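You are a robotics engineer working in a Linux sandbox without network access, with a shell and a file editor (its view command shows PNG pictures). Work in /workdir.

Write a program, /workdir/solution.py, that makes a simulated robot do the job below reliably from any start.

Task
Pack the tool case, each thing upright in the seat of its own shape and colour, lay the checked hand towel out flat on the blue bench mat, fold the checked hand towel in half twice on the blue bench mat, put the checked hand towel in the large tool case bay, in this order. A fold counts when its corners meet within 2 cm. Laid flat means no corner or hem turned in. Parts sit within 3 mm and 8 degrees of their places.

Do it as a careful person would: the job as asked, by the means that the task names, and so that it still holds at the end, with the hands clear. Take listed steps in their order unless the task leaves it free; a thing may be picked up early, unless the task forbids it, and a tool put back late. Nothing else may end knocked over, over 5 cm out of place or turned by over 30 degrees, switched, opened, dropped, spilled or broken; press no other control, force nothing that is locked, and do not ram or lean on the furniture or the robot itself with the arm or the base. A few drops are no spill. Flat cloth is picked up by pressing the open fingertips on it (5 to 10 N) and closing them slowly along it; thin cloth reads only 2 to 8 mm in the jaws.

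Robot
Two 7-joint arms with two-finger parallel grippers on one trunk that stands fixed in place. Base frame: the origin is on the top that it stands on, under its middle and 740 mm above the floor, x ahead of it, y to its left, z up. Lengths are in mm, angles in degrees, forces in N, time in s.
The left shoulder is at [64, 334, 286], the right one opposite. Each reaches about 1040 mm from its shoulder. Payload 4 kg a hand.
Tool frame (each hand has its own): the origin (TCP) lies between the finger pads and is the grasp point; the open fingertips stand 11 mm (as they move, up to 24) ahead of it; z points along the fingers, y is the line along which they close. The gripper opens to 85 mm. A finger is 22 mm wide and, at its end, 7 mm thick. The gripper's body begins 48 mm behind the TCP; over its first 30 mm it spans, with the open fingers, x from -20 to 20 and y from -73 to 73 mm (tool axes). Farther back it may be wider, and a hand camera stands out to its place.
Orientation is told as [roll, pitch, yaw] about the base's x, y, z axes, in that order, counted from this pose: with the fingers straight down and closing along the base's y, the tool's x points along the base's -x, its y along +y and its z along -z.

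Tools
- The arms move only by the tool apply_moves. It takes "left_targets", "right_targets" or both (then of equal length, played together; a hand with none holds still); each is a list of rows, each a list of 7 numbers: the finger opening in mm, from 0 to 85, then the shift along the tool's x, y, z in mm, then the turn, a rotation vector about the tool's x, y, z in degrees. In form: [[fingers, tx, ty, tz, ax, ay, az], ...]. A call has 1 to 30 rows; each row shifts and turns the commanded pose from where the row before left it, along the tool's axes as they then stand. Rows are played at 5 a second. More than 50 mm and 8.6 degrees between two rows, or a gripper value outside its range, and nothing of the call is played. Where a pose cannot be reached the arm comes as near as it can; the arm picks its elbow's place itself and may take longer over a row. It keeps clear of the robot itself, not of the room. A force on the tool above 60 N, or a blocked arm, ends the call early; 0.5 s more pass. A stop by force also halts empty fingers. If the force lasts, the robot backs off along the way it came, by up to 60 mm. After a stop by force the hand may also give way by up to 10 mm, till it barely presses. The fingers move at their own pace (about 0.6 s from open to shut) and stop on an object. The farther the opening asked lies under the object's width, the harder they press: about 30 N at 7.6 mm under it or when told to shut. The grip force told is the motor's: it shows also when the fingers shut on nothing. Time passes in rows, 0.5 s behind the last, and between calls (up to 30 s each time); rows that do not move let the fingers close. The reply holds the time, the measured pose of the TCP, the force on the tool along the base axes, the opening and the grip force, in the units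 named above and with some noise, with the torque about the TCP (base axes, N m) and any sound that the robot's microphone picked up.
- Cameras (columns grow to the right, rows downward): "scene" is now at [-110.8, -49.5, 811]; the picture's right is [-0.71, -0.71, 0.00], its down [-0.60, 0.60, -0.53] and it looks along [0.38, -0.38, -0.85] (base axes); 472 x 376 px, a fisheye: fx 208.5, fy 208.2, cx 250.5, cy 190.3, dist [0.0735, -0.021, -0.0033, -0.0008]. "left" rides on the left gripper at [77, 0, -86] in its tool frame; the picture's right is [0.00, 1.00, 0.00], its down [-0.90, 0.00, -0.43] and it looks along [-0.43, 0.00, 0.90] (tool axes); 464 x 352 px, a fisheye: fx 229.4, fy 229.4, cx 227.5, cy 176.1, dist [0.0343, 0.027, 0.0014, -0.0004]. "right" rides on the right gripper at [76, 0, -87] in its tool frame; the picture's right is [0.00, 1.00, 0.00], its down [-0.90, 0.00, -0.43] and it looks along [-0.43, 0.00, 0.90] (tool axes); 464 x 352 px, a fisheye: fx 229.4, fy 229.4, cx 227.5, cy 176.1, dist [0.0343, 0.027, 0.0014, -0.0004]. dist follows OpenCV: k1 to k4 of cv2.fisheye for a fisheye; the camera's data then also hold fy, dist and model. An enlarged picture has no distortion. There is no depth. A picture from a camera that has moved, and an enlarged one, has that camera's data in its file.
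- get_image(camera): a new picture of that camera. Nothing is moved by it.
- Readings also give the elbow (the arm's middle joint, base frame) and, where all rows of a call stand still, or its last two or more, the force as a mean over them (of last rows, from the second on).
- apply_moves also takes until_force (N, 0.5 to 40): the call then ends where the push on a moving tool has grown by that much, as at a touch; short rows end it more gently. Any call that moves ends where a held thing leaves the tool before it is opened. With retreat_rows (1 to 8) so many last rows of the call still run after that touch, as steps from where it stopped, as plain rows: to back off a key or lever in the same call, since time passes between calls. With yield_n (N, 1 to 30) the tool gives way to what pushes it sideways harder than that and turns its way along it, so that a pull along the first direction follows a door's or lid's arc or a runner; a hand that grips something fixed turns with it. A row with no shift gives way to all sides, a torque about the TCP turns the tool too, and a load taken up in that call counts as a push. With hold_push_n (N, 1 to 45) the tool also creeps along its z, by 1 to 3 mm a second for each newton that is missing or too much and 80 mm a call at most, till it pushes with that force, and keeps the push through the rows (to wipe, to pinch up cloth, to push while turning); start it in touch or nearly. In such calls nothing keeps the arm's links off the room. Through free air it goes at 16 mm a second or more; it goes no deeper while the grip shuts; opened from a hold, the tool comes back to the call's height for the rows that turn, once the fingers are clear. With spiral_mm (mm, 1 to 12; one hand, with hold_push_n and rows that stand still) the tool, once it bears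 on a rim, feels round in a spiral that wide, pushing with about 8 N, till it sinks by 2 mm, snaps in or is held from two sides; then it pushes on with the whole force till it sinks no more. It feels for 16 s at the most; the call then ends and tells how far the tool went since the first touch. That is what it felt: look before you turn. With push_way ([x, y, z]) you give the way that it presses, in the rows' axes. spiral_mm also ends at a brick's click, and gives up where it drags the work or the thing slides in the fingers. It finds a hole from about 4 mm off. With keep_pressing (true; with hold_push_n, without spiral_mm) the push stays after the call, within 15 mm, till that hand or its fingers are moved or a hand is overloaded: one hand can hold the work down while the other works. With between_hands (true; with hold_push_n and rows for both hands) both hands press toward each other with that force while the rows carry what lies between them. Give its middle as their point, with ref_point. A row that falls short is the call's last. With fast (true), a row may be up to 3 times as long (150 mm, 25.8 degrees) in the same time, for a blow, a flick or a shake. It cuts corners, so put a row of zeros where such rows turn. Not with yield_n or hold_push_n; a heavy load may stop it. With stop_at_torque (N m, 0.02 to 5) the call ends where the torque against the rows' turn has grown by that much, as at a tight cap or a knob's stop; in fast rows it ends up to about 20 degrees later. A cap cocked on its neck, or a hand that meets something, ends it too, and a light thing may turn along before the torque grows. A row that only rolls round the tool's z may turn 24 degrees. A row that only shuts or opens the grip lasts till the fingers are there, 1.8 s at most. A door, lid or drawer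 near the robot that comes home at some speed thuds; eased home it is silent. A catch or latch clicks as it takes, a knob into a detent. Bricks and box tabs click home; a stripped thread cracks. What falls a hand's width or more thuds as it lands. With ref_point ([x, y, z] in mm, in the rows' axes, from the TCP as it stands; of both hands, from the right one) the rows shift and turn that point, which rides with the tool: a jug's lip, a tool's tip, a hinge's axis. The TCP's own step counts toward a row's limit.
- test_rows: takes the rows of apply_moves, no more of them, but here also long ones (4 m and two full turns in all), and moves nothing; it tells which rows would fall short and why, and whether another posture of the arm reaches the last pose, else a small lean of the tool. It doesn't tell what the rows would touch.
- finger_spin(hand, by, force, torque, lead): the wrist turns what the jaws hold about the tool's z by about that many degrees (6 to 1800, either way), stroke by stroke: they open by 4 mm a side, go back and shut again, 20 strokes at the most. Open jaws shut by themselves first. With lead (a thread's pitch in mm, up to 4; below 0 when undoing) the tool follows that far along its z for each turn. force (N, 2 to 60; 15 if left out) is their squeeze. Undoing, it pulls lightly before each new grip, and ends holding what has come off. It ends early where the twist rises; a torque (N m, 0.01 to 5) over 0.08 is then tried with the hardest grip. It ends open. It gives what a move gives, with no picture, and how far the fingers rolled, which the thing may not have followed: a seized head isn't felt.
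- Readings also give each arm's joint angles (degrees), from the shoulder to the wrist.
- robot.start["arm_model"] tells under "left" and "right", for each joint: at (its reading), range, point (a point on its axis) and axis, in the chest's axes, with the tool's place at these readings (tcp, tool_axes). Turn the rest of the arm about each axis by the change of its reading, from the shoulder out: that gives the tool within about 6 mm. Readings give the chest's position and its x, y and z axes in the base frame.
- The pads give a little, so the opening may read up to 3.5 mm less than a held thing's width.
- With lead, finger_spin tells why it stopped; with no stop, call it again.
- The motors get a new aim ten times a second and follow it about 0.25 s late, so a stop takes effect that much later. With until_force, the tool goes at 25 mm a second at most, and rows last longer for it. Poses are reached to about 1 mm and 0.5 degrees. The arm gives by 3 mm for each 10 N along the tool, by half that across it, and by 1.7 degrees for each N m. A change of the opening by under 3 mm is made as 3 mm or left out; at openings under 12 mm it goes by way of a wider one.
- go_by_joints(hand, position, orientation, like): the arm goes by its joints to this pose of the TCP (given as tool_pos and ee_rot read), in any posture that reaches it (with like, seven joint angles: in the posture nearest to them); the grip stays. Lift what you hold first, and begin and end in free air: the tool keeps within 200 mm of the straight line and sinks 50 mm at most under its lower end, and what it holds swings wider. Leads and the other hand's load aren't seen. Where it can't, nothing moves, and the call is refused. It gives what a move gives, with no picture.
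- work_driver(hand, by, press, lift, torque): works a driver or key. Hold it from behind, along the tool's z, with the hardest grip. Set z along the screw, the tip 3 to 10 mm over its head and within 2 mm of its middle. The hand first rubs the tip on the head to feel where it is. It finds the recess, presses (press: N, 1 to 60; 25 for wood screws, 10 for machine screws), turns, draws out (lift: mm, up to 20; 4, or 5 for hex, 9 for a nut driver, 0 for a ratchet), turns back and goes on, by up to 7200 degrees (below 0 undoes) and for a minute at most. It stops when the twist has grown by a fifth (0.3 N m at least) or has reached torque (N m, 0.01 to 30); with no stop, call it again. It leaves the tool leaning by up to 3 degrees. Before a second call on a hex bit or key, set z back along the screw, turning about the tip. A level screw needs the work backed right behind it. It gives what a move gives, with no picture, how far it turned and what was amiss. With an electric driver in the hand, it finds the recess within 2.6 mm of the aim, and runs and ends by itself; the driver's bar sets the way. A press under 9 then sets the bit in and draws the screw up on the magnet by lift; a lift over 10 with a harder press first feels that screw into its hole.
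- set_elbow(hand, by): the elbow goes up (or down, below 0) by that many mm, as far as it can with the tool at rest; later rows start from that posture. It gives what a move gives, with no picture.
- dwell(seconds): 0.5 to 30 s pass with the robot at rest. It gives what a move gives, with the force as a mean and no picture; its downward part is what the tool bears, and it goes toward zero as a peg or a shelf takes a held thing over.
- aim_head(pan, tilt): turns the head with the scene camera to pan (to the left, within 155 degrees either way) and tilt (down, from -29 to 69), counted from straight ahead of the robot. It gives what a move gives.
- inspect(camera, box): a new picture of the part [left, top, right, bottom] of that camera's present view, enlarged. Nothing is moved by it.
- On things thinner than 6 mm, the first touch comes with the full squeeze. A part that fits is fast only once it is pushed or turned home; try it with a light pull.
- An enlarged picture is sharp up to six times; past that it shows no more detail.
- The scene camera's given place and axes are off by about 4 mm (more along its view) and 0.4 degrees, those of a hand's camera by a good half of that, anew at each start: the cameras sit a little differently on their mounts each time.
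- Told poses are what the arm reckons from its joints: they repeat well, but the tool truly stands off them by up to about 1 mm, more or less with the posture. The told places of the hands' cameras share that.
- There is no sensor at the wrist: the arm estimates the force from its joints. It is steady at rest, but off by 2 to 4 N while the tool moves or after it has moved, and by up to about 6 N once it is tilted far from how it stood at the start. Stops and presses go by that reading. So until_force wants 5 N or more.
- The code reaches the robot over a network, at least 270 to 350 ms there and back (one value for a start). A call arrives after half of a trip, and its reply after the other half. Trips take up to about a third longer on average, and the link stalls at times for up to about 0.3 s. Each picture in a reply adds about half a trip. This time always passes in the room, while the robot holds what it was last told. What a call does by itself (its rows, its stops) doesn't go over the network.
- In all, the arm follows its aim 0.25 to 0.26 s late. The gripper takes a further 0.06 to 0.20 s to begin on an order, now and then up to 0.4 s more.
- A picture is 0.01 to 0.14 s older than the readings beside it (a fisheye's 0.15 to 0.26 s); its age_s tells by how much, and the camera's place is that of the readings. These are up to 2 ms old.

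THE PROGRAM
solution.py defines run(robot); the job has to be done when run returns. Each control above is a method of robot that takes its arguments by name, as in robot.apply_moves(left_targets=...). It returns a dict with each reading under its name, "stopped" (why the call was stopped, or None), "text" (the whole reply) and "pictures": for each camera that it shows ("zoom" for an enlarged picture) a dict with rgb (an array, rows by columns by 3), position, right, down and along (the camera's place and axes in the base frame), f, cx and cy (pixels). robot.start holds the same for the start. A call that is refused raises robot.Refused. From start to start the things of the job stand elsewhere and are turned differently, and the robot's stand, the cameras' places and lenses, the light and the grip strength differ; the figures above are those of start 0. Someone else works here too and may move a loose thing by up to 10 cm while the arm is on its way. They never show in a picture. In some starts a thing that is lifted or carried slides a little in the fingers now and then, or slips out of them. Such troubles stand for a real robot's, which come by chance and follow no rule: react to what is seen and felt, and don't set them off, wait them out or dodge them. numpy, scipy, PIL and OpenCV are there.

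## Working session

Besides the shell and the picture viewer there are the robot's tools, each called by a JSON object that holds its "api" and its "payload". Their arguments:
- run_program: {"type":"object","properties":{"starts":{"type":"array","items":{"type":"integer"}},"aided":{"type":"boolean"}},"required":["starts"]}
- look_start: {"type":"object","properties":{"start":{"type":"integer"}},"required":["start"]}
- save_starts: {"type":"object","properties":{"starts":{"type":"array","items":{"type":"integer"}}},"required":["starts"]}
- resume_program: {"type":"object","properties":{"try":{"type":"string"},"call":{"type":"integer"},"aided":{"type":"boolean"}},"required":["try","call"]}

Start 0 reads:
clock: 0.0
left_tool_pos: [374.6, -37.3, 257.6]
left_ee_rot: [0.0, 0.0, 0.0]
left_contact_force: [0.0, 0.0, 0.0]
left_moment: [0.0, 0.0, 0.0]
left_gripper_width: 85.2
left_gripper_force: 0.1
left_joint angles: [41.9, 26.7, -11.6, 81.6, 5.5, 72.3, 126.0]
left_elbow: [202.9, 209.1, 662.1]
right_tool_pos: [209.3, -781.6, 304.1]
right_ee_rot: [0.0, 0.0, 0.0]
right_contact_force: [0.0, 0.0, 0.0]
right_moment: [0.0, 0.0, 0.0]
right_gripper_width: 85.2
right_gripper_force: 0.1
right_joint angles: [-49.7, 25.2, 35.1, 78.3, -14.4, 80.9, -95.4]
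right_elbow: [172.9, -473.1, 664.9]
chest position: [0.0, -0.2, 285.8]
chest axes: [[1.0, 0.0002, 0.0], [-0.0002, 1.0, 0.0], [0.0, 0.0, 1.0]]
head pan, tilt: [-45.2, 57.8]
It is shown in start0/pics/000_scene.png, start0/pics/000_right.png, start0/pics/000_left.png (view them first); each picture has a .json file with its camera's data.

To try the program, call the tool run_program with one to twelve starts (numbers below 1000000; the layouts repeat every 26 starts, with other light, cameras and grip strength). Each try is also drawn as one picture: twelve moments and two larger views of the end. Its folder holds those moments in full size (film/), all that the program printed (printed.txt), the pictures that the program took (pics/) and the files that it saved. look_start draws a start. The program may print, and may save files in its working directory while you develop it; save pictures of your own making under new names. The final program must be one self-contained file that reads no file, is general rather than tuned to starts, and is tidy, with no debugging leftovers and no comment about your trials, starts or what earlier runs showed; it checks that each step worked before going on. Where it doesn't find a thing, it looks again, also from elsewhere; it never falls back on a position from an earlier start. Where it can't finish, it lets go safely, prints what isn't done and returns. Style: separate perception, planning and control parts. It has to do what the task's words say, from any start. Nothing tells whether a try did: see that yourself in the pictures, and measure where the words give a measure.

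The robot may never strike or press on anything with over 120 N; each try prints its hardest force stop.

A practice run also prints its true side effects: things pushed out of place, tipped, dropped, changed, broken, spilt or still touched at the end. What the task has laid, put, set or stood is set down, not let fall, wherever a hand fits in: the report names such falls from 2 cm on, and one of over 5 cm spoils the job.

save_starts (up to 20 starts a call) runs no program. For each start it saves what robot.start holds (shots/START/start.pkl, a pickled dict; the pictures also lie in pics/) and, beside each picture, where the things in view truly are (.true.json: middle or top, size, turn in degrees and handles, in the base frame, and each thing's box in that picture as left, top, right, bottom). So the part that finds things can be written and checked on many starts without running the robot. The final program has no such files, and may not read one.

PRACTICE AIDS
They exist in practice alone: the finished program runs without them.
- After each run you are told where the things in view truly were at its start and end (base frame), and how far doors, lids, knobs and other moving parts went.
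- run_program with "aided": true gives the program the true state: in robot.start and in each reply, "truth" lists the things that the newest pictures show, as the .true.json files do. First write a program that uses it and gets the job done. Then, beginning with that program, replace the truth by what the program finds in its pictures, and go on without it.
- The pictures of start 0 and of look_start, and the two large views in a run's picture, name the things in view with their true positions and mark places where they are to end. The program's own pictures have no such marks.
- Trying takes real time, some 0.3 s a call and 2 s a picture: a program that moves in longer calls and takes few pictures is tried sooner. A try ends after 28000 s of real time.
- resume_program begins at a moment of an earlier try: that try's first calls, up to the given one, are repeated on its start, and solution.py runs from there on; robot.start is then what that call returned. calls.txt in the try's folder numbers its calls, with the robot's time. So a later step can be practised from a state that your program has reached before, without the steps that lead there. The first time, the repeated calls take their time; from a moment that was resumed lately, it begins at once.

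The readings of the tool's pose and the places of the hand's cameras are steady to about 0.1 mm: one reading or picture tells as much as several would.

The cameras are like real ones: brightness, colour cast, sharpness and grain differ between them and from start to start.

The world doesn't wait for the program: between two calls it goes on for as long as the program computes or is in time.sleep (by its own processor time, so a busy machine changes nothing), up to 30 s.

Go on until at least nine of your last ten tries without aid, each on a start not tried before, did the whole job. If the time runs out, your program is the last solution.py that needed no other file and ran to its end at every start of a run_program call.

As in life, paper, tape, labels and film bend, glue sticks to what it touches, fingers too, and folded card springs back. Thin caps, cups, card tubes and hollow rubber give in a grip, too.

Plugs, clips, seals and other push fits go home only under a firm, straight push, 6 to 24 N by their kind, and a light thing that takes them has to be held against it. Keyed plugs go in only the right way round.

```bash
cd /workdir; ls -laR . | head -50; cat start0/pics/*.json; nproc; free -g; python3 -c "import numpy, scipy, cv2, PIL; print(numpy.__version__, scipy.__version__, cv2.__version__, PIL.__version__)"; python3 --version
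```

```text
.:
total 16
drwxr-xr-x  4 agent agent 4096 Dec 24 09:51 .
drwxr-xr-x 22 root  root  4096 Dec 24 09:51 ..
drwxr-xr-x  2 agent agent 4096 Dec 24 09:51 pics
drwxr-xr-x  3 agent agent 4096 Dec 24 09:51 start0

./pics:
total 8
drwxr-xr-x 2 agent agent 4096 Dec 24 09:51 .
drwxr-xr-x 4 agent agent 4096 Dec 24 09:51 ..

./start0:
total 12
drwxr-xr-x 3 agent agent 4096 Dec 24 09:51 .
drwxr-xr-x 4 agent agent 4096 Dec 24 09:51 ..
drwxr-xr-x 2 agent agent 4096 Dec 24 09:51 pics

./start0/pics:
total 744
drwxr-xr-x 2 agent agent   4096 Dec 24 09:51 .
drwxr-xr-x 3 agent agent   4096 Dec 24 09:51 ..
-rw-r--r-- 1 agent agent    269 Jan  1  1970 000_left.json
-rw-r--r-- 1 agent agent 188256 Jan  1  1970 000_left.png
-rw-r--r-- 1 agent agent    269 Jan  1  1970 000_right.json
-rw-r--r-- 1 agent agent 266259 Jan  1  1970 000_right.png
-rw-r--r-- 1 agent agent    273 Jan  1  1970 000_scene.json
-rw-r--r-- 1 agent agent 280426 Jan  1  1970 000_scene.png
{"position": [296.4, -37.7, 344.7], "right": [-0.0006, 1.0, -0.0003], "down": [0.9027, 0.0007, 0.4303], "along": [0.4303, -0.0001, -0.9027], "f": 229.4, "cx": 227.5, "cy": 176.1, "fy": 229.4, "dist": [0.0343, 0.027, 0.0014, -0.0004], "model": "fisheye", "age_s": 0.212}{"position": [132.3, -781.2, 390.6], "right": [-0.0008, 1.0, -0.0006], "down": [0.9027, 0.001, 0.4303], "along": [0.4303, -0.0002, -0.9027], "f": 229.4, "cx": 227.5, "cy": 176.1, "fy": 229.4, "dist": [0.0343, 0.027, 0.0014, -0.0004], "model": "fisheye", "age_s": 0.177}{"position": [-110.8, -49.5, 811.0], "right": [-0.7088, -0.7054, 0.0], "down": [-0.5968, 0.5997, -0.5331], "along": [0.376, -0.3779, -0.8461], "f": 208.5, "cx": 250.5, "cy": 190.3, "fy": 208.2, "dist": [0.0735, -0.021, -0.0033, -0.0008], "model": "fisheye", "age_s": 0.249}2
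               total        used        free      shared  buff/cache   available
Mem:               3           0           3           0           0           3
Swap:              0           0           0
2.3.5 1.16.1 4.12.0 12.3.0
Python 3.13.15
```

View /workdir/start0/pics/000_scene.png

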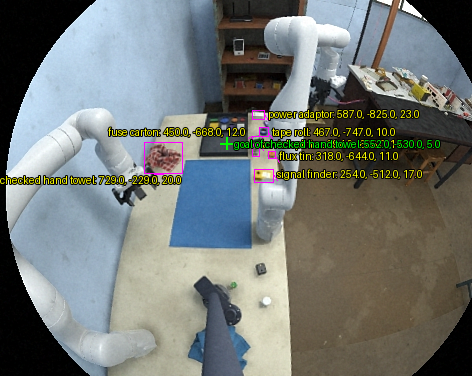

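View /workdir/start0/pics/000_right.png

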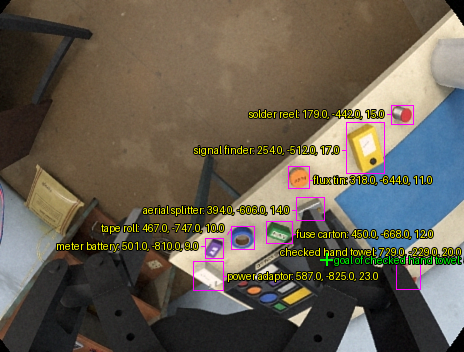

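View /workdir/start0/pics/000_left.png

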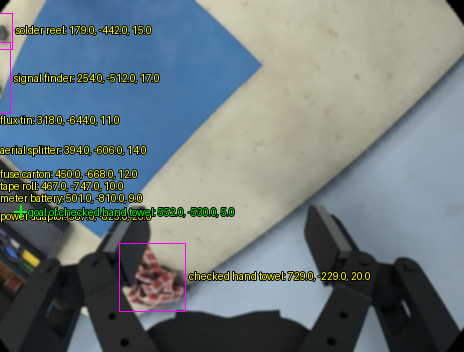

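{"api": "save_starts", "payload": {"starts": [0,1,2,3,4,5,6,7,8,9,10,11,12]}}

```text
shots/0: start.pkl, pics/000_scene.true.json, pics/000_right.true.json, pics/000_left.true.json
shots/1: start.pkl, pics/000_scene.true.json, pics/000_right.true.json, pics/000_left.true.json
shots/2: start.pkl, pics/000_scene.true.json, pics/000_right.true.json, pics/000_left.true.json
shots/3: start.pkl, pics/000_scene.true.json, pics/000_right.true.json, pics/000_left.true.json
shots/4: start.pkl, pics/000_scene.true.json, pics/000_right.true.json, pics/000_left.true.json
shots/5: start.pkl, pics/000_scene.true.json, pics/000_right.true.json, pics/000_left.true.json
shots/6: start.pkl, pics/000_scene.true.json, pics/000_right.true.json, pics/000_left.true.json
shots/7: start.pkl, pics/000_scene.true.json, pics/000_right.true.json, pics/000_left.true.json
shots/8: start.pkl, pics/000_scene.true.json, pics/000_right.true.json, pics/000_left.true.json
shots/9: start.pkl, pics/000_scene.true.json, pics/000_right.true.json, pics/000_left.true.json
shots/10: start.pkl, pics/000_scene.true.json, pics/000_right.true.json, pics/000_left.true.json
shots/11: start.pkl, pics/000_scene.true.json, pics/000_right.true.json, pics/000_left.true.json
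shots/12: start.pkl, pics/000_scene.true.json, pics/000_right.true.json, pics/000_left.true.json
```

{"api": "look_start", "payload": {"start": 1}}

```text
clock: 0.0
left_tool_pos: [373.9, -43.6, 252.2]
left_ee_rot: [0.0, 0.0, 0.0]
left_contact_force: [0.0, 0.0, 0.0]
left_moment: [0.0, 0.0, 0.0]
left_gripper_width: 85.0
left_gripper_force: 0.1
left_joint angles: [44.1, 27.3, -9.1, 81.4, 4.4, 71.6, 126.4]
left_elbow: [202.1, 200.2, 660.0]
right_tool_pos: [400.1, -585.0, 293.9]
right_ee_rot: [0.0, 0.0, 0.0]
right_contact_force: [0.0, 0.0, 0.0]
right_moment: [0.0, 0.0, 0.0]
right_gripper_width: 85.0
right_gripper_force: 0.1
right_joint angles: [-23.5, 17.0, 18.3, 89.3, -5.5, 74.6, -137.5]
right_elbow: [173.1, -385.1, 688.0]
chest position: [-0.1, -0.0, 285.9]
chest axes: [[1.0, 0.0, 0.0], [0.0, 1.0, 0.0], [0.0, 0.0, 1.0]]
head pan, tilt: [-50.3, 62.5]
pictures: runs/002_start1/pics/000_scene.png, runs/002_start1/pics/000_right.png, runs/002_start1/pics/000_left.png
```

```bash
cd /workdir; ls shots/0 shots/0/pics; cat shots/0/pics/000_scene.true.json; echo; cat shots/0/pics/000_right.true.json; echo; python3 -c "
import pickle
d=pickle.load(open('shots/0/start.pkl','rb'))
for k,v in d.items():
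    if k=='pictures':
        for c,p in v.items(): print(c,{kk:(vv if kk!='rgb' else vv.shape) for kk,vv in p.items()})
    else: print(k,':',v)
"
```

```text
shots/0:
pics
start.pkl

shots/0/pics:
000_left.json
000_left.png
000_left.true.json
000_right.json
000_right.png
000_right.true.json
000_scene.json
000_scene.png
000_scene.true.json
{"time_s": 0.0, "things": [{"name": "solder reel", "centre": [179.0, -442.0, 15.0], "size": [28.0, 28.0, 30.0], "yaw": -141.0, "tilt": 0, "foot_top_z": [0.0, 30.0]}, {"name": "signal finder", "centre": [254.0, -512.0, 17.0], "size": [82.0, 52.0, 34.0], "yaw": 32.0, "tilt": 0, "foot_top_z": [0.0, 34.0], "box": [254, 169, 273, 182]}, {"name": "flux tin", "centre": [318.0, -644.0, 11.0], "size": [38.0, 38.0, 22.0], "yaw": -67.0, "tilt": 0, "foot_top_z": [0.0, 22.0], "box": [268, 151, 275, 158]}, {"name": "aerial splitter", "centre": [394.0, -606.0, 14.0], "size": [52.0, 30.0, 28.0], "yaw": -60.0, "tilt": 0, "foot_top_z": [0.0, 28.0], "box": [252, 146, 259, 156]}, {"name": "fuse carton", "centre": [450.0, -668.0, 12.0], "size": [26.0, 46.0, 24.0], "yaw": -24.0, "tilt": 0, "foot_top_z": [0.0, 24.0], "box": [252, 136, 262, 144]}, {"name": "tape roll", "centre": [467.0, -747.0, 10.0], "size": [50.0, 50.0, 19.0], "yaw": -41.0, "tilt": 0, "foot_top_z": [0.0, 19.0], "box": [259, 127, 268, 136]}, {"name": "meter battery", "centre": [501.0, -810.0, 9.0], "size": [46.0, 26.0, 17.0], "yaw": -27.0, "tilt": 0, "foot_top_z": [0.0, 17.0]}, {"name": "power adaptor", "centre": [587.0, -825.0, 23.0], "size": [68.0, 40.0, 46.0], "yaw": 40.0, "tilt": 0, "foot_top_z": [0.0, 46.0], "box": [252, 110, 264, 119]}, {"name": "checked hand towel", "centre": [729.0, -229.0, 20.0], "corners": [[858.0, -231.0, 1.0], [782.0, -153.0, 24.0], [607.0, -207.0, 2.0], [672.0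, -318.0, 4.0]], "top_z": 66.0, "own_corners": [[720.0, -305.0, 1.0], [607.0, -207.0, 2.0], [681.0, -145.0, 23.0], [842.0, -226.0, 1.0]], "lies_open": 0.26, "box": [144, 142, 182, 173]}, {"name": "blue bench mat", "top": [332.0, -269.0, 3.0], "size": [456.0, 336.0], "yaw": -45.0}, {"name": "large tool case bay", "top": [552.0, -530.0, 5.0], "size": [172.0, 240.0], "yaw": -45.0}]}
{"time_s": 0.0, "things": [{"name": "solder reel", "centre": [179.0, -442.0, 15.0], "size": [28.0, 28.0, 30.0], "yaw": -141.0, "tilt": 0, "foot_top_z": [0.0, 30.0], "box": [391, 105, 413, 124]}, {"name": "signal finder", "centre": [254.0, -512.0, 17.0], "size": [82.0, 52.0, 34.0], "yaw": 32.0, "tilt": 0, "foot_top_z": [0.0, 34.0], "box": [346, 122, 384, 173]}, {"name": "flux tin", "centre": [318.0, -644.0, 11.0], "size": [38.0, 38.0, 22.0], "yaw": -67.0, "tilt": 0, "foot_top_z": [0.0, 22.0], "box": [288, 166, 309, 188]}, {"name": "aerial splitter", "centre": [394.0, -606.0, 14.0], "size": [52.0, 30.0, 28.0], "yaw": -60.0, "tilt": 0, "foot_top_z": [0.0, 28.0], "box": [296, 197, 324, 220]}, {"name": "fuse carton", "centre": [450.0, -668.0, 12.0], "size": [26.0, 46.0, 24.0], "yaw": -24.0, "tilt": 0, "foot_top_z": [0.0, 24.0], "box": [266, 221, 292, 243]}, {"name": "tape roll", "centre": [467.0, -747.0, 10.0], "size": [50.0, 50.0, 19.0], "yaw": -41.0, "tilt": 0, "foot_top_z": [0.0, 19.0], "box": [231, 226, 254, 249]}, {"name": "meter battery", "centre": [501.0, -810.0, 9.0], "size": [46.0, 26.0, 17.0], "yaw": -27.0, "tilt": 0, "foot_top_z": [0.0, 17.0], "box": [205, 238, 223, 258]}, {"name": "power adaptor", "centre": [587.0, -825.0, 23.0], "size": [68.0, 40.0, 46.0], "yaw": 40.0, "tilt": 0, "foot_top_z": [0.0, 46.0], "box": [193, 261, 223, 290]}, {"name": "checked hand towel", "centre": [729.0, -229.0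, 20.0], "corners": [[858.0, -231.0, 1.0], [782.0, -153.0, 24.0], [607.0, -207.0, 2.0], [672.0, -318.0, 4.0]], "top_z": 66.0, "own_corners": [[720.0, -305.0, 1.0], [607.0, -207.0, 2.0], [681.0, -145.0, 23.0], [842.0, -226.0, 1.0]], "lies_open": 0.26, "box": [396, 258, 420, 289]}, {"name": "blue bench mat", "top": [332.0, -269.0, 3.0], "size": [456.0, 336.0], "yaw": -45.0}, {"name": "large tool case bay", "top": [552.0, -530.0, 5.0], "size": [172.0, 240.0], "yaw": -45.0}]}
stopped : None
text : clock: 0.0
left_tool_pos: [374.6, -37.3, 257.6]
left_ee_rot: [0.0, 0.0, 0.0]
left_contact_force: [0.0, 0.0, 0.0]
left_moment: [0.0, 0.0, 0.0]
left_gripper_width: 85.2
left_gripper_force: 0.1
left_joint angles: [41.9, 26.7, -11.6, 81.6, 5.5, 72.3, 126.0]
left_elbow: [202.9, 209.1, 662.1]
right_tool_pos: [209.3, -781.6, 304.1]
right_ee_rot: [0.0, 0.0, 0.0]
right_contact_force: [0.0, 0.0, 0.0]
right_moment: [0.0, 0.0, 0.0]
right_gripper_width: 85.2
right_gripper_force: 0.1
right_joint angles: [-49.7, 25.2, 35.1, 78.3, -14.4, 80.9, -95.4]
right_elbow: [172.9, -473.1, 664.9]
chest position: [0.0, -0.2, 285.8]
chest axes: [[1.0, 0.0002, 0.0], [-0.0002, 1.0, 0.0], [0.0, 0.0, 1.0]]
head pan, tilt: [-45.2, 57.8]
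clock : 0.0
left_tool_pos : [374.6, -37.3, 257.6]
left_ee_rot : [0.0, 0.0, 0.0]
left_contact_force : [0.0, 0.0, 0.0]
left_moment : [0.0, 0.0, 0.0]
left_gripper_width : 85.2
left_gripper_force : 0.1
left_joint angles : [41.9, 26.7, -11.6, 81.6, 5.5, 72.3, 126.0]
left_elbow : [202.9, 209.1, 662.1]
right_tool_pos : [209.3, -781.6, 304.1]
right_ee_rot : [0.0, 0.0, 0.0]
right_contact_force : [0.0, 0.0, 0.0]
right_moment : [0.0, 0.0, 0.0]
right_gripper_width : 85.2
right_gripper_force : 0.1
right_joint angles : [-49.7, 25.2, 35.1, 78.3, -14.4, 80.9, -95.4]
right_elbow : [172.9, -473.1, 664.9]
chest position : [0.0, -0.2, 285.8]
chest axes : [[1.0, 0.0002, 0.0], [-0.0002, 1.0, 0.0], [0.0, 0.0, 1.0]]
head pan, tilt : [-45.2, 57.8]
scene {'position': array([-110.8,  -49.5,  811. ]), 'right': array([-0.7088, -0.7054,  0.    ]), 'down': array([-0.5968,  0.5997, -0.5331]), 'along': array([ 0.376 , -0.3779, -0.8461]), 'f': 208.5, 'cx': 250.5, 'cy': 190.3, 'fy': 208.2, 'dist': array([ 0.0735, -0.021 , -0.0033, -0.0008]), 'model': 'fisheye', 'age_s': 0.249, 'rgb': (376, 472, 3)}
right {'position': array([ 132.3, -781.2,  390.6]), 'right': array([-8.e-04,  1.e+00, -6.e-04]), 'down': array([0.9027, 0.001 , 0.4303]), 'along': array([ 4.303e-01, -2.000e-04, -9.027e-01]), 'f': 229.4, 'cx': 227.5, 'cy': 176.1, 'fy': 229.4, 'dist': array([ 0.0343,  0.027 ,  0.0014, -0.0004]), 'model': 'fisheye', 'age_s': 0.177, 'rgb': (352, 464, 3)}
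left {'position': array([296.4, -37.7, 344.7]), 'right': array([-6.e-04,  1.e+00, -3.e-04]), 'down': array([9.027e-01, 7.000e-04, 4.303e-01]), 'along': array([ 4.303e-01, -1.000e-04, -9.027e-01]), 'f': 229.4, 'cx': 227.5, 'cy': 176.1, 'fy': 229.4, 'dist': array([ 0.0343,  0.027 ,  0.0014, -0.0004]), 'model': 'fisheye', 'age_s': 0.212, 'rgb': (352, 464, 3)}
arm_model : {'left': {'at': [41.88, 26.69, -11.61, 81.61, 5.47, 72.27, 126.03], 'range': [[-175.0, 175.0], [-126.0, 126.0], [-175.0, 175.0], [2.0, 145.0], [-175.0, 175.0], [-117.0, 117.0], [-175.0, 175.0]], 'point': [[60.0, 330.0, -128.3], [63.6, 334.0, 0.0], [138.2, 275.7, 188.0], [203.5, 208.7, 376.6], [315.3, 44.3, 313.6], [374.5, -37.3, 281.3], [374.4, -37.4, 113.9]], 'axis': [[0.0, 0.0, -1.0], [0.6676, 0.7445, 0.0], [0.3344, -0.2998, 0.8935], [0.7878, 0.6092, -0.0904], [0.5605, -0.77, -0.3048], [0.8086, 0.5884, 0.0003], [0.0001, 0.0004, -1.0]], 'slides': [False, False, False, False, False, False, False], 'tcp': [374.4, -37.3, -28.2], 'tool_axes': [[-1.0, -0.0002, -0.0001], [-0.0002, 1.0, 0.0004], [0.0001, 0.0004, -1.0]]}, 'right': {'at': [-49.72, 25.21, 35.14, 78.33, -14.38, 80.89, -95.44], 'range': [[-175.0, 175.0], [-126.0, 126.0], [-175.0, 175.0], [2.0, 145.0], [-175.0, 175.0], [-117.0, 117.0], [-175.0, 175.0]], 'point': [[60.0, -330.0, -128.3], [55.9, -333.5, 0.0], [109.0, -406.0, 190.4], [173.0, -473.5, 379.2], [198.8, -677.5, 344.7], [208.9, -781.6, 327.9], [209.1, -781.6, 160.5]], 'axis': [[0.0, 0.0, 1.0], [0.7629, 0.6465, 0.0], [-0.2754, 0.3249, -0.9048], [0.9605, 0.1314, -0.2452], [-0.0941, 0.9829, 0.1581], [0.9955, 0.0953, 0.0], [0.0, 0.0002, 1.0]], 'slides': [False, False, False, False, False, False, False], 'tcp': [209.1, -781.7, 18.4], 'tool_axes': [[-1.0, -0.0004, 0.0], [-0.0004, 1.0, -0.0002], [0.0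, -0.0002, -1.0]]}}
```

{"api": "save_starts", "payload": {"starts": [13,14,15,16,17,18,19,20,21,22,23,24,25]}}

```text
shots/13: start.pkl, pics/000_scene.true.json, pics/000_right.true.json, pics/000_left.true.json
shots/14: start.pkl, pics/000_scene.true.json, pics/000_right.true.json, pics/000_left.true.json
shots/15: start.pkl, pics/000_scene.true.json, pics/000_right.true.json, pics/000_left.true.json
shots/16: start.pkl, pics/000_scene.true.json, pics/000_right.true.json, pics/000_left.true.json
shots/17: start.pkl, pics/000_scene.true.json, pics/000_right.true.json, pics/000_left.true.json
shots/18: start.pkl, pics/000_scene.true.json, pics/000_right.true.json, pics/000_left.true.json
shots/19: start.pkl, pics/000_scene.true.json, pics/000_right.true.json, pics/000_left.true.json
shots/20: start.pkl, pics/000_scene.true.json, pics/000_right.true.json, pics/000_left.true.json
shots/21: start.pkl, pics/000_scene.true.json, pics/000_right.true.json, pics/000_left.true.json
shots/22: start.pkl, pics/000_scene.true.json, pics/000_right.true.json, pics/000_left.true.json
shots/23: start.pkl, pics/000_scene.true.json, pics/000_right.true.json, pics/000_left.true.json
shots/24: start.pkl, pics/000_scene.true.json, pics/000_right.true.json, pics/000_left.true.json
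shots/25: start.pkl, pics/000_scene.true.json, pics/000_right.true.json, pics/000_left.true.json
```

```bash
cd /workdir; mkdir -p dev view; cat > dev/sheet.py <<'E'
import pickle, json, cv2, numpy as np
for cam in ['scene','right','left']:
  for k in range(0,26,9):
    ims=[]
    for s in range(k,min(k+9,26)):
        d=pickle.load(open(f'shots/{s}/start.pkl','rb'))
        im=d['pictures'][cam]['rgb'][:,:,::-1].copy()
        im=cv2.resize(im,(600,470),interpolation=cv2.INTER_CUBIC)
        cv2.putText(im,str(s),(5,25),0,0.9,(0,255,255),2)
        ims.append(im)
    while len(ims)<9: ims.append(np.zeros_like(ims[0]))
    cv2.imwrite(f'view/sheet_{cam}_{k}.png',np.vstack([np.hstack(ims[i:i+3]) for i in (0,3,6)]))
E
python3 dev/sheet.py
python3 - <<'E'
import json,pickle
for s in range(26):
    th={}
    for c in ['scene','right','left']:
        for t in json.load(open(f'/workdir/shots/{s}/pics/000_{c}.true.json'))['things']: th[t['name']]=t
    d=pickle.load(open(f'/workdir/shots/{s}/start.pkl','rb'))
    print('==',s,d['left_tool_pos'],d['right_tool_pos'],d['text'].split('\n')[-1], d['pictures']['scene']['rgb'].shape, d['pictures']['left']['f'])
    for n,t in th.items():
        if n=='checked hand towel': print('   towel',t['centre'],t['top_z'],t['lies_open'])
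        else: print('  ',n,t.get('centre',t.get('top')),t['size'],t['yaw'])
E
```

```text
== 0 [374.6, -37.3, 257.6] [209.3, -781.6, 304.1] head pan, tilt: [-45.2, 57.8] (376, 472, 3) 229.4
   solder reel [179.0, -442.0, 15.0] [28.0, 28.0, 30.0] -141.0
   signal finder [254.0, -512.0, 17.0] [82.0, 52.0, 34.0] 32.0
   flux tin [318.0, -644.0, 11.0] [38.0, 38.0, 22.0] -67.0
   aerial splitter [394.0, -606.0, 14.0] [52.0, 30.0, 28.0] -60.0
   fuse carton [450.0, -668.0, 12.0] [26.0, 46.0, 24.0] -24.0
   tape roll [467.0, -747.0, 10.0] [50.0, 50.0, 19.0] -41.0
   meter battery [501.0, -810.0, 9.0] [46.0, 26.0, 17.0] -27.0
   power adaptor [587.0, -825.0, 23.0] [68.0, 40.0, 46.0] 40.0
   towel [729.0, -229.0, 20.0] 66.0 0.26
   blue bench mat [332.0, -269.0, 3.0] [456.0, 336.0] -45.0
   large tool case bay [552.0, -530.0, 5.0] [172.0, 240.0] -45.0
== 1 [373.9, -43.6, 252.2] [400.1, -585.0, 293.9] head pan, tilt: [-50.3, 62.5] (376, 472, 3) 229.4
   solder reel [183.0, -431.0, 15.0] [28.0, 28.0, 30.0] -160.0
   signal finder [272.0, -546.0, 17.0] [82.0, 52.0, 34.0] 46.0
   flux tin [234.0, -493.0, 11.0] [38.0, 38.0, 22.0] 138.0
   aerial splitter [393.0, -630.0, 14.0] [52.0, 30.0, 28.0] 12.0
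   fuse carton [331.0, -584.0, 12.0] [26.0, 46.0, 24.0] 70.0
   tape roll [453.0, -687.0, 10.0] [50.0, 50.0, 19.0] -71.0
   meter battery [506.0, -786.0, 9.0] [46.0, 26.0, 17.0] 42.0
   power adaptor [582.0, -822.0, 23.0] [68.0, 40.0, 46.0] 143.0
   towel [736.0, -272.0, 18.0] 60.0 0.31
   blue bench mat [332.0, -269.0, 3.0] [456.0, 336.0] -45.0
   large tool case bay [552.0, -530.0, 5.0] [172.0, 240.0] -45.0
   tool case [605.0, -583.0, 18.0] [330.0, 250.0, 36.0] -45.0
== 2 [374.1, -39.4, 256.3] [172.8, -660.7, 310.8] head pan, tilt: [-58.6, 42.6] (376, 472, 3) 229.4
   solder reel [227.0, -470.0, 15.0] [28.0, 28.0, 30.0] -146.0
   signal finder [272.0, -550.0, 17.0] [82.0, 52.0, 34.0] 72.0
   flux tin [182.0, -400.0, 11.0] [38.0, 38.0, 22.0] -103.0
   aerial splitter [335.0, -629.0, 14.0] [52.0, 30.0, 28.0] -76.0
   fuse carton [445.0, -650.0, 12.0] [26.0, 46.0, 24.0] -127.0
   tape roll [431.0, -732.0, 10.0] [50.0, 50.0, 19.0] -99.0
   meter battery [526.0, -777.0, 9.0] [46.0, 26.0, 17.0] -133.0
   power adaptor [566.0, -833.0, 23.0] [68.0, 40.0, 46.0] -47.0
   towel [669.0, -272.0, 19.0] 62.0 0.21
   blue bench mat [332.0, -269.0, 3.0] [456.0, 336.0] -45.0
   large tool case bay [552.0, -530.0, 5.0] [172.0, 240.0] -45.0
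== 3 [373.9, -41.3, 336.8] [371.0, -505.7, 338.2] head pan, tilt: [-47.7, 63.5] (376, 472, 3) 229.4
   solder reel [172.0, -413.0, 15.0] [28.0, 28.0, 30.0] -13.0
   signal finder [259.0, -521.0, 17.0] [82.0, 52.0, 34.0] 127.0
   flux tin [306.0, -597.0, 11.0] [38.0, 38.0, 22.0] 53.0
   aerial splitter [379.0, -615.0, 14.0] [52.0, 30.0, 28.0] -105.0
   fuse carton [410.0, -684.0, 12.0] [26.0, 46.0, 24.0] -62.0
   tape roll [449.0, -745.0, 10.0] [50.0, 50.0, 19.0] -56.0
   meter battery [540.0, -761.0, 9.0] [46.0, 26.0, 17.0] 41.0
   power adaptor [590.0, -827.0, 23.0] [68.0, 40.0, 46.0] 50.0
   towel [703.0, -238.0, 23.0] 76.0 0.23
   blue bench mat [332.0, -269.0, 3.0] [456.0, 336.0] -45.0
   large tool case bay [552.0, -530.0, 5.0] [172.0, 240.0] -45.0
   tool case [605.0, -583.0, 18.0] [330.0, 250.0, 36.0] -45.0
== 4 [535.3, -91.1, 254.2] [208.2, -781.5, 281.0] head pan, tilt: [-30.6, 43.6] (376, 472, 3) 229.4
   solder reel [238.0, -555.0, 15.0] [28.0, 28.0, 30.0] 25.0
   signal finder [226.0, -458.0, 17.0] [82.0, 52.0, 34.0] 139.0
   flux tin [379.0, -594.0, 11.0] [38.0, 38.0, 22.0] 162.0
   aerial splitter [161.0, -483.0, 14.0] [52.0, 30.0, 28.0] 138.0
   fuse carton [413.0, -667.0, 12.0] [26.0, 46.0, 24.0] 30.0
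   tape roll [446.0, -738.0, 10.0] [50.0, 50.0, 19.0] -50.0
   meter battery [519.0, -757.0, 9.0] [46.0, 26.0, 17.0] 53.0
   power adaptor [572.0, -847.0, 23.0] [68.0, 40.0, 46.0] 123.0
   towel [736.0, -211.0, 25.0] 97.0 0.21
   blue bench mat [332.0, -269.0, 3.0] [456.0, 336.0] -45.0
   large tool case bay [552.0, -530.0, 5.0] [172.0, 240.0] -45.0
== 5 [376.0, -10.9, 256.9] [206.6, -781.4, 291.6] head pan, tilt: [-21.3, 41.3] (376, 472, 3) 229.4
   solder reel [184.0, -495.0, 15.0] [28.0, 28.0, 30.0] 69.0
   signal finder [256.0, -540.0, 17.0] [82.0, 52.0, 34.0] 43.0
   flux tin [287.0, -605.0, 11.0] [38.0, 38.0, 22.0] -20.0
   aerial splitter [351.0, -658.0, 14.0] [52.0, 30.0, 28.0] 45.0
   fuse carton [383.0, -687.0, 12.0] [26.0, 46.0, 24.0] 138.0
   tape roll [455.0, -695.0, 10.0] [50.0, 50.0, 19.0] -132.0
   meter battery [491.0, -750.0, 9.0] [46.0, 26.0, 17.0] 70.0
   power adaptor [558.0, -808.0, 23.0] [68.0, 40.0, 46.0] 44.0
   towel [696.0, -190.0, 22.0] 70.0 0.27
   blue bench mat [332.0, -269.0, 3.0] [456.0, 336.0] -45.0
   large tool case bay [552.0, -530.0, 5.0] [172.0, 240.0] -45.0
== 6 [538.1, -77.8, 301.9] [413.3, -578.2, 273.2] head pan, tilt: [-7.7, 68.8] (376, 472, 3) 229.4
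   solder reel [230.0, -521.0, 15.0] [28.0, 28.0, 30.0] -146.0
   signal finder [157.0, -435.0, 17.0] [82.0, 52.0, 34.0] 116.0
   flux tin [323.0, -541.0, 11.0] [38.0, 38.0, 22.0] -148.0
   aerial splitter [346.0, -647.0, 14.0] [52.0, 30.0, 28.0] -172.0
   fuse carton [433.0, -668.0, 12.0] [26.0, 46.0, 24.0] -70.0
   tape roll [268.0, -584.0, 10.0] [50.0, 50.0, 19.0] 142.0
   meter battery [470.0, -744.0, 9.0] [46.0, 26.0, 17.0] 11.0
   power adaptor [559.0, -823.0, 23.0] [68.0, 40.0, 46.0] -30.0
   towel [657.0, -214.0, 22.0] 84.0 0.25
   blue bench mat [332.0, -269.0, 3.0] [456.0, 336.0] -45.0
   large tool case bay [552.0, -530.0, 5.0] [172.0, 240.0] -45.0
   tool case [605.0, -583.0, 18.0] [330.0, 250.0, 36.0] -45.0
== 7 [375.3, -21.2, 263.7] [432.3, -602.8, 264.5] head pan, tilt: [-46.1, 38.6] (376, 472, 3) 229.4
   solder reel [269.0, -480.0, 15.0] [28.0, 28.0, 30.0] -136.0
   signal finder [169.0, -443.0, 17.0] [82.0, 52.0, 34.0] 62.0
   flux tin [335.0, -571.0, 11.0] [38.0, 38.0, 22.0] 112.0
   aerial splitter [393.0, -614.0, 14.0] [52.0, 30.0, 28.0] 162.0
   fuse carton [249.0, -544.0, 12.0] [26.0, 46.0, 24.0] 48.0
   tape roll [420.0, -700.0, 10.0] [50.0, 50.0, 19.0] -11.0
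   meter battery [503.0, -800.0, 9.0] [46.0, 26.0, 17.0] 165.0
   power adaptor [588.0, -827.0, 23.0] [68.0, 40.0, 46.0] 51.0
   towel [713.0, -225.0, 22.0] 66.0 0.27
   blue bench mat [332.0, -269.0, 3.0] [456.0, 336.0] -45.0
   large tool case bay [552.0, -530.0, 5.0] [172.0, 240.0] -45.0
   tool case [605.0, -583.0, 18.0] [330.0, 250.0, 36.0] -45.0
== 8 [540.2, -57.1, 293.9] [408.0, -631.7, 303.6] head pan, tilt: [-46.2, 56.5] (376, 472, 3) 229.4
   solder reel [190.0, -445.0, 15.0] [28.0, 28.0, 30.0] 143.0
   signal finder [274.0, -539.0, 17.0] [82.0, 52.0, 34.0] 69.0
   flux tin [335.0, -586.0, 11.0] [38.0, 38.0, 22.0] -45.0
   aerial splitter [362.0, -642.0, 14.0] [52.0, 30.0, 28.0] 67.0
   fuse carton [428.0, -658.0, 12.0] [26.0, 46.0, 24.0] -45.0
   tape roll [467.0, -718.0, 10.0] [50.0, 50.0, 19.0] -152.0
   meter battery [534.0, -756.0, 9.0] [46.0, 26.0, 17.0] 83.0
   power adaptor [570.0, -815.0, 23.0] [68.0, 40.0, 46.0] 37.0
   towel [683.0, -213.0, 17.0] 55.0 0.3
   blue bench mat [332.0, -269.0, 3.0] [456.0, 336.0] -45.0
   large tool case bay [552.0, -530.0, 5.0] [172.0, 240.0] -45.0
   tool case [605.0, -583.0, 18.0] [330.0, 250.0, 36.0] -45.0
== 9 [375.2, -33.8, 240.9] [429.7, -537.5, 328.3] head pan, tilt: [-7.7, 62.7] (376, 472, 3) 229.4
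   solder reel [288.0, -554.0, 15.0] [28.0, 28.0, 30.0] 153.0
   signal finder [223.0, -499.0, 17.0] [82.0, 52.0, 34.0] 45.0
   flux tin [353.0, -568.0, 11.0] [38.0, 38.0, 22.0] -50.0
   aerial splitter [374.0, -643.0, 14.0] [52.0, 30.0, 28.0] 58.0
   fuse carton [423.0, -674.0, 12.0] [26.0, 46.0, 24.0] -42.0
   tape roll [443.0, -748.0, 10.0] [50.0, 50.0, 19.0] -129.0
   meter battery [543.0, -766.0, 9.0] [46.0, 26.0, 17.0] -58.0
   power adaptor [571.0, -840.0, 23.0] [68.0, 40.0, 46.0] 57.0
   towel [658.0, -225.0, 24.0] 93.0 0.21
   blue bench mat [332.0, -269.0, 3.0] [456.0, 336.0] -45.0
   large tool case bay [552.0, -530.0, 5.0] [172.0, 240.0] -45.0
   tool case [605.0, -583.0, 18.0] [330.0, 250.0, 36.0] -45.0
== 10 [375.5, -20.6, 244.5] [209.1, -781.8, 238.5] head pan, tilt: [-15.0, 68.8] (376, 472, 3) 229.4
   solder reel [204.0, -430.0, 15.0] [28.0, 28.0, 30.0] 37.0
   signal finder [255.0, -528.0, 17.0] [82.0, 52.0, 34.0] 34.0
   flux tin [347.0, -566.0, 11.0] [38.0, 38.0, 22.0] -24.0
   aerial splitter [331.0, -660.0, 14.0] [52.0, 30.0, 28.0] -132.0
   fuse carton [392.0, -722.0, 12.0] [26.0, 46.0, 24.0] 119.0
   tape roll [486.0, -718.0, 10.0] [50.0, 50.0, 19.0] 55.0
   meter battery [437.0, -632.0, 9.0] [46.0, 26.0, 17.0] 139.0
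   power adaptor [558.0, -804.0, 23.0] [68.0, 40.0, 46.0] 163.0
   towel [674.0, -198.0, 19.0] 62.0 0.3
   blue bench mat [332.0, -269.0, 3.0] [456.0, 336.0] -45.0
   large tool case bay [552.0, -530.0, 5.0] [172.0, 240.0] -45.0
== 11 [543.5, -16.0, 298.3] [206.0, -781.2, 247.9] head pan, tilt: [-30.8, 52.8] (376, 472, 3) 229.4
   solder reel [158.0, -398.0, 15.0] [28.0, 28.0, 30.0] -87.0
   signal finder [244.0, -496.0, 17.0] [82.0, 52.0, 34.0] -146.0
   flux tin [294.0, -593.0, 11.0] [38.0, 38.0, 22.0] 87.0
   aerial splitter [350.0, -663.0, 14.0] [52.0, 30.0, 28.0] 175.0
   fuse carton [446.0, -667.0, 12.0] [26.0, 46.0, 24.0] -23.0
   tape roll [405.0, -725.0, 10.0] [50.0, 50.0, 19.0] 139.0
   meter battery [503.0, -777.0, 9.0] [46.0, 26.0, 17.0] 119.0
   power adaptor [574.0, -813.0, 23.0] [68.0, 40.0, 46.0] 135.0
   towel [736.0, -216.0, 22.0] 87.0 0.22
   blue bench mat [332.0, -269.0, 3.0] [456.0, 336.0] -45.0
   large tool case bay [552.0, -530.0, 5.0] [172.0, 240.0] -45.0
== 12 [375.3, -14.8, 268.8] [401.0, -480.7, 341.1] head pan, tilt: [-48.6, 68.8] (376, 472, 3) 229.4
   solder reel [222.0, -487.0, 15.0] [28.0, 28.0, 30.0] 125.0
   signal finder [272.0, -537.0, 17.0] [82.0, 52.0, 34.0] 30.0
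   flux tin [387.0, -606.0, 11.0] [38.0, 38.0, 22.0] 24.0
   aerial splitter [333.0, -652.0, 14.0] [52.0, 30.0, 28.0] -1.0
   fuse carton [408.0, -696.0, 12.0] [26.0, 46.0, 24.0] -47.0
   tape roll [448.0, -737.0, 10.0] [50.0, 50.0, 19.0] -135.0
   meter battery [540.0, -764.0, 9.0] [46.0, 26.0, 17.0] 178.0
   power adaptor [578.0, -858.0, 23.0] [68.0, 40.0, 46.0] 77.0
   towel [722.0, -271.0, 19.0] 60.0 0.28
   blue bench mat [332.0, -269.0, 3.0] [456.0, 336.0] -45.0
   large tool case bay [552.0, -530.0, 5.0] [172.0, 240.0] -45.0
   tool case [605.0, -583.0, 18.0] [330.0, 250.0, 36.0] -45.0
== 13 [373.2, -45.7, 255.0] [207.6, -782.1, 287.3] head pan, tilt: [-32.0, 39.8] (376, 472, 3) 229.4
   solder reel [187.0, -425.0, 15.0] [28.0, 28.0, 30.0] 133.0
   signal finder [281.0, -545.0, 17.0] [82.0, 52.0, 34.0] 20.0
   flux tin [477.0, -703.0, 11.0] [38.0, 38.0, 22.0] 48.0
   aerial splitter [392.0, -608.0, 14.0] [52.0, 30.0, 28.0] 131.0
   fuse carton [382.0, -689.0, 12.0] [26.0, 46.0, 24.0] -40.0
   tape roll [430.0, -755.0, 10.0] [50.0, 50.0, 19.0] 39.0
   meter battery [543.0, -776.0, 9.0] [46.0, 26.0, 17.0] 51.0
   power adaptor [583.0, -828.0, 23.0] [68.0, 40.0, 46.0] 44.0
   towel [683.0, -181.0, 21.0] 64.0 0.24
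   blue bench mat [332.0, -269.0, 3.0] [456.0, 336.0] -45.0
   large tool case bay [552.0, -530.0, 5.0] [172.0, 240.0] -45.0
   lamp starter [-7.0, -78.0, 17.0] [21.0, 21.0, 34.0] -45.0
== 14 [538.8, -70.0, 289.1] [391.6, -490.1, 310.5] head pan, tilt: [-6.8, 69.0] (376, 472, 3) 229.4
   solder reel [5.0, -271.0, 15.0] [28.0, 28.0, 30.0] -13.0
   signal finder [-65.0, -215.0, 17.0] [82.0, 52.0, 34.0] 124.0
   flux tin [223.0, -438.0, 11.0] [38.0, 38.0, 22.0] 27.0
   aerial splitter [127.0, -410.0, 14.0] [52.0, 30.0, 28.0] -10.0
   fuse carton [190.0, -482.0, 12.0] [26.0, 46.0, 24.0] -148.0
   tape roll [259.0, -510.0, 10.0] [50.0, 50.0, 19.0] -45.0
   meter battery [297.0, -579.0, 9.0] [46.0, 26.0, 17.0] 93.0
   power adaptor [365.0, -635.0, 23.0] [68.0, 40.0, 46.0] 117.0
   towel [482.0, -15.0, 19.0] 64.0 0.29
   blue bench mat [120.0, -57.0, 3.0] [456.0, 336.0] -45.0
   large tool case bay [339.0, -318.0, 5.0] [172.0, 240.0] -45.0
   tool case [393.0, -371.0, 18.0] [330.0, 250.0, 36.0] -45.0
== 15 [451.1, -89.8, 266.0] [433.7, -615.6, 313.5] head pan, tilt: [-35.5, 61.1] (376, 472, 3) 229.4
   solder reel [206.0, -446.0, 15.0] [28.0, 28.0, 30.0] 4.0
   signal finder [249.0, -516.0, 17.0] [82.0, 52.0, 34.0] 45.0
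   flux tin [349.0, -559.0, 11.0] [38.0, 38.0, 22.0] 72.0
   aerial splitter [307.0, -617.0, 14.0] [52.0, 30.0, 28.0] -62.0
   fuse carton [358.0, -672.0, 12.0] [26.0, 46.0, 24.0] 53.0
   tape roll [423.0, -730.0, 10.0] [50.0, 50.0, 19.0] -45.0
   meter battery [507.0, -778.0, 9.0] [46.0, 26.0, 17.0] 57.0
   power adaptor [585.0, -815.0, 23.0] [68.0, 40.0, 46.0] -62.0
   towel [692.0, -292.0, 19.0] 57.0 0.25
   blue bench mat [332.0, -269.0, 3.0] [456.0, 336.0] -45.0
   large tool case bay [552.0, -530.0, 5.0] [172.0, 240.0] -45.0
   tool case [605.0, -583.0, 18.0] [330.0, 250.0, 36.0] -45.0
== 16 [543.0, -8.5, 306.8] [205.6, -781.8, 274.8] head pan, tilt: [-30.5, 61.8] (376, 472, 3) 229.4
   solder reel [177.0, -443.0, 15.0] [28.0, 28.0, 30.0] 13.0
   signal finder [231.0, -520.0, 17.0] [82.0, 52.0, 34.0] 121.0
   flux tin [329.0, -572.0, 11.0] [38.0, 38.0, 22.0] -42.0
   aerial splitter [368.0, -646.0, 14.0] [52.0, 30.0, 28.0] 55.0
   fuse carton [426.0, -657.0, 12.0] [26.0, 46.0, 24.0] -43.0
   tape roll [453.0, -726.0, 10.0] [50.0, 50.0, 19.0] 31.0
   meter battery [495.0, -807.0, 9.0] [46.0, 26.0, 17.0] 150.0
   power adaptor [557.0, -789.0, 23.0] [68.0, 40.0, 46.0] 141.0
   towel [710.0, -247.0, 25.0] 82.0 0.23
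   blue bench mat [332.0, -269.0, 3.0] [456.0, 336.0] -45.0
   large tool case bay [552.0, -530.0, 5.0] [172.0, 240.0] -45.0
== 17 [542.8, -25.5, 296.3] [209.1, -781.9, 273.8] head pan, tilt: [-48.3, 51.2] (376, 472, 3) 229.4
   solder reel [159.0, -451.0, 15.0] [28.0, 28.0, 30.0] 137.0
   signal finder [213.0, -491.0, 17.0] [82.0, 52.0, 34.0] -139.0
   flux tin [288.0, -569.0, 11.0] [38.0, 38.0, 22.0] 16.0
   aerial splitter [326.0, -650.0, 14.0] [52.0, 30.0, 28.0] -45.0
   fuse carton [386.0, -610.0, 12.0] [26.0, 46.0, 24.0] -111.0
   tape roll [469.0, -723.0, 10.0] [50.0, 50.0, 19.0] -30.0
   meter battery [494.0, -800.0, 9.0] [46.0, 26.0, 17.0] -104.0
   power adaptor [559.0, -858.0, 23.0] [68.0, 40.0, 46.0] -26.0
   towel [715.0, -250.0, 17.0] 54.0 0.27
   blue bench mat [332.0, -269.0, 3.0] [456.0, 336.0] -45.0
   large tool case bay [552.0, -530.0, 5.0] [172.0, 240.0] -45.0
== 18 [376.2, -6.9, 262.1] [170.8, -661.8, 337.7] head pan, tilt: [-49.5, 66.8] (376, 472, 3) 229.4
   solder reel [144.0, -467.0, 15.0] [28.0, 28.0, 30.0] 69.0
   signal finder [316.0, -567.0, 17.0] [82.0, 52.0, 34.0] 70.0
   flux tin [210.0, -493.0, 11.0] [38.0, 38.0, 22.0] -139.0
   aerial splitter [532.0, -749.0, 14.0] [52.0, 30.0, 28.0] 147.0
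   fuse carton [381.0, -638.0, 12.0] [26.0, 46.0, 24.0] 40.0
   tape roll [435.0, -717.0, 10.0] [50.0, 50.0, 19.0] -55.0
   meter battery [493.0, -798.0, 9.0] [46.0, 26.0, 17.0] -108.0
   power adaptor [591.0, -820.0, 23.0] [68.0, 40.0, 46.0] 50.0
   towel [649.0, -187.0, 21.0] 74.0 0.25
   blue bench mat [332.0, -269.0, 3.0] [456.0, 336.0] -45.0
   large tool case bay [552.0, -530.0, 5.0] [172.0, 240.0] -45.0
== 19 [538.6, -71.1, 298.8] [207.0, -781.4, 248.7] head pan, tilt: [-9.6, 46.9] (376, 472, 3) 229.4
   solder reel [173.0, -479.0, 15.0] [28.0, 28.0, 30.0] 142.0
   signal finder [229.0, -514.0, 17.0] [82.0, 52.0, 34.0] 47.0
   flux tin [323.0, -554.0, 11.0] [38.0, 38.0, 22.0] 145.0
   aerial splitter [338.0, -642.0, 14.0] [52.0, 30.0, 28.0] 43.0
   fuse carton [378.0, -684.0, 12.0] [26.0, 46.0, 24.0] 119.0
   tape roll [440.0, -751.0, 10.0] [50.0, 50.0, 19.0] 142.0
   meter battery [530.0, -774.0, 9.0] [46.0, 26.0, 17.0] 96.0
   power adaptor [565.0, -856.0, 23.0] [68.0, 40.0, 46.0] -152.0
   towel [706.0, -243.0, 21.0] 67.0 0.25
   blue bench mat [332.0, -269.0, 3.0] [456.0, 336.0] -45.0
   large tool case bay [552.0, -530.0, 5.0] [172.0, 240.0] -45.0
== 20 [372.1, -54.3, 262.3] [413.7, -643.0, 343.0] head pan, tilt: [-10.6, 68.3] (376, 472, 3) 229.4
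   solder reel [242.0, -517.0, 15.0] [28.0, 28.0, 30.0] 61.0
   signal finder [181.0, -440.0, 17.0] [82.0, 52.0, 34.0] 74.0
   flux tin [304.0, -573.0, 11.0] [38.0, 38.0, 22.0] -116.0
   aerial splitter [365.0, -598.0, 14.0] [52.0, 30.0, 28.0] -131.0
   fuse carton [433.0, -664.0, 12.0] [26.0, 46.0, 24.0] 125.0
   tape roll [467.0, -737.0, 10.0] [50.0, 50.0, 19.0] -60.0
   meter battery [521.0, -777.0, 9.0] [46.0, 26.0, 17.0] 37.0
   power adaptor [576.0, -831.0, 23.0] [68.0, 40.0, 46.0] 59.0
   towel [663.0, -221.0, 17.0] 69.0 0.29
   blue bench mat [332.0, -269.0, 3.0] [456.0, 336.0] -45.0
   large tool case bay [552.0, -530.0, 5.0] [172.0, 240.0] -45.0
   tool case [605.0, -583.0, 18.0] [330.0, 250.0, 36.0] -45.0
== 21 [534.5, -96.5, 249.3] [441.3, -609.6, 294.1] head pan, tilt: [-5.9, 47.7] (376, 472, 3) 229.4
   solder reel [195.0, -539.0, 15.0] [28.0, 28.0, 30.0] 109.0
   signal finder [165.0, -433.0, 17.0] [82.0, 52.0, 34.0] -172.0
   flux tin [310.0, -557.0, 11.0] [38.0, 38.0, 22.0] -43.0
   aerial splitter [254.0, -506.0, 14.0] [52.0, 30.0, 28.0] 16.0
   fuse carton [359.0, -654.0, 12.0] [26.0, 46.0, 24.0] 69.0
   tape roll [480.0, -743.0, 10.0] [50.0, 50.0, 19.0] -41.0
   meter battery [570.0, -774.0, 9.0] [46.0, 26.0, 17.0] 134.0
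   power adaptor [550.0, -850.0, 23.0] [68.0, 40.0, 46.0] -30.0
   towel [712.0, -272.0, 23.0] 78.0 0.22
   blue bench mat [332.0, -269.0, 3.0] [456.0, 336.0] -45.0
   large tool case bay [552.0, -530.0, 5.0] [172.0, 240.0] -45.0
   tool case [605.0, -583.0, 18.0] [330.0, 250.0, 36.0] -45.0
== 22 [376.3, -0.2, 238.1] [459.6, -592.6, 266.7] head pan, tilt: [-46.2, 51.2] (376, 472, 3) 229.4
   solder reel [160.0, -375.0, 15.0] [28.0, 28.0, 30.0] 119.0
   signal finder [281.0, -532.0, 17.0] [82.0, 52.0, 34.0] 45.0
   flux tin [209.0, -469.0, 11.0] [38.0, 38.0, 22.0] -24.0
   aerial splitter [549.0, -761.0, 14.0] [52.0, 30.0, 28.0] 53.0
   fuse carton [368.0, -621.0, 12.0] [26.0, 46.0, 24.0] -62.0
   tape roll [466.0, -725.0, 10.0] [50.0, 50.0, 19.0] -82.0
   meter battery [503.0, -805.0, 9.0] [46.0, 26.0, 17.0] 134.0
   power adaptor [573.0, -825.0, 23.0] [68.0, 40.0, 46.0] 52.0
   towel [654.0, -186.0, 19.0] 65.0 0.28
   blue bench mat [332.0, -269.0, 3.0] [456.0, 336.0] -45.0
   large tool case bay [552.0, -530.0, 5.0] [172.0, 240.0] -45.0
   tool case [605.0, -583.0, 18.0] [330.0, 250.0, 36.0] -45.0
   lamp starter [-7.0, -78.0, 17.0] [21.0, 21.0, 34.0] -45.0
== 23 [542.9, -18.1, 282.3] [209.0, -781.8, 293.8] head pan, tilt: [-5.8, 46.1] (376, 472, 3) 229.4
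   solder reel [173.0, -417.0, 15.0] [28.0, 28.0, 30.0] -93.0
   signal finder [244.0, -508.0, 17.0] [82.0, 52.0, 34.0] 17.0
   flux tin [375.0, -582.0, 11.0] [38.0, 38.0, 22.0] -139.0
   aerial splitter [306.0, -613.0, 14.0] [52.0, 30.0, 28.0] -160.0
   fuse carton [439.0, -711.0, 12.0] [26.0, 46.0, 24.0] 113.0
   tape roll [470.0, -785.0, 10.0] [50.0, 50.0, 19.0] 112.0
   meter battery [538.0, -748.0, 9.0] [46.0, 26.0, 17.0] 92.0
   power adaptor [568.0, -824.0, 23.0] [68.0, 40.0, 46.0] -154.0
   towel [713.0, -187.0, 24.0] 93.0 0.23
   blue bench mat [332.0, -269.0, 3.0] [456.0, 336.0] -45.0
   large tool case bay [552.0, -530.0, 5.0] [172.0, 240.0] -45.0
== 24 [369.0, -72.5, 346.8] [208.2, -781.7, 256.0] head pan, tilt: [-36.3, 61.5] (376, 472, 3) 229.4
   solder reel [168.0, -433.0, 15.0] [28.0, 28.0, 30.0] 125.0
   signal finder [229.0, -505.0, 17.0] [82.0, 52.0, 34.0] 48.0
   flux tin [384.0, -625.0, 11.0] [38.0, 38.0, 22.0] 109.0
   aerial splitter [281.0, -562.0, 14.0] [52.0, 30.0, 28.0] -155.0
   fuse carton [414.0, -677.0, 12.0] [26.0, 46.0, 24.0] -45.0
   tape roll [469.0, -718.0, 10.0] [50.0, 50.0, 19.0] -26.0
   meter battery [509.0, -791.0, 9.0] [46.0, 26.0, 17.0] 55.0
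   power adaptor [564.0, -816.0, 23.0] [68.0, 40.0, 46.0] 48.0
   towel [687.0, -207.0, 21.0] 62.0 0.28
   blue bench mat [332.0, -269.0, 3.0] [456.0, 336.0] -45.0
   large tool case bay [552.0, -530.0, 5.0] [172.0, 240.0] -45.0
== 25 [374.3, -39.7, 236.9] [168.5, -662.5, 314.3] head pan, tilt: [-42.8, 58.9] (376, 472, 3) 229.4
   solder reel [220.0, -488.0, 15.0] [28.0, 28.0, 30.0] -132.0
   signal finder [256.0, -559.0, 17.0] [82.0, 52.0, 34.0] 31.0
   flux tin [337.0, -610.0, 11.0] [38.0, 38.0, 22.0] 31.0
   aerial splitter [138.0, -438.0, 14.0] [52.0, 30.0, 28.0] 156.0
   fuse carton [375.0, -679.0, 12.0] [26.0, 46.0, 24.0] -178.0
   tape roll [500.0, -723.0, 10.0] [50.0, 50.0, 19.0] -36.0
   meter battery [526.0, -784.0, 9.0] [46.0, 26.0, 17.0] 32.0
   power adaptor [582.0, -840.0, 23.0] [68.0, 40.0, 46.0] -173.0
   towel [665.0, -214.0, 18.0] 62.0 0.3
   blue bench mat [332.0, -269.0, 3.0] [456.0, 336.0] -45.0
   large tool case bay [552.0, -530.0, 5.0] [172.0, 240.0] -45.0
```

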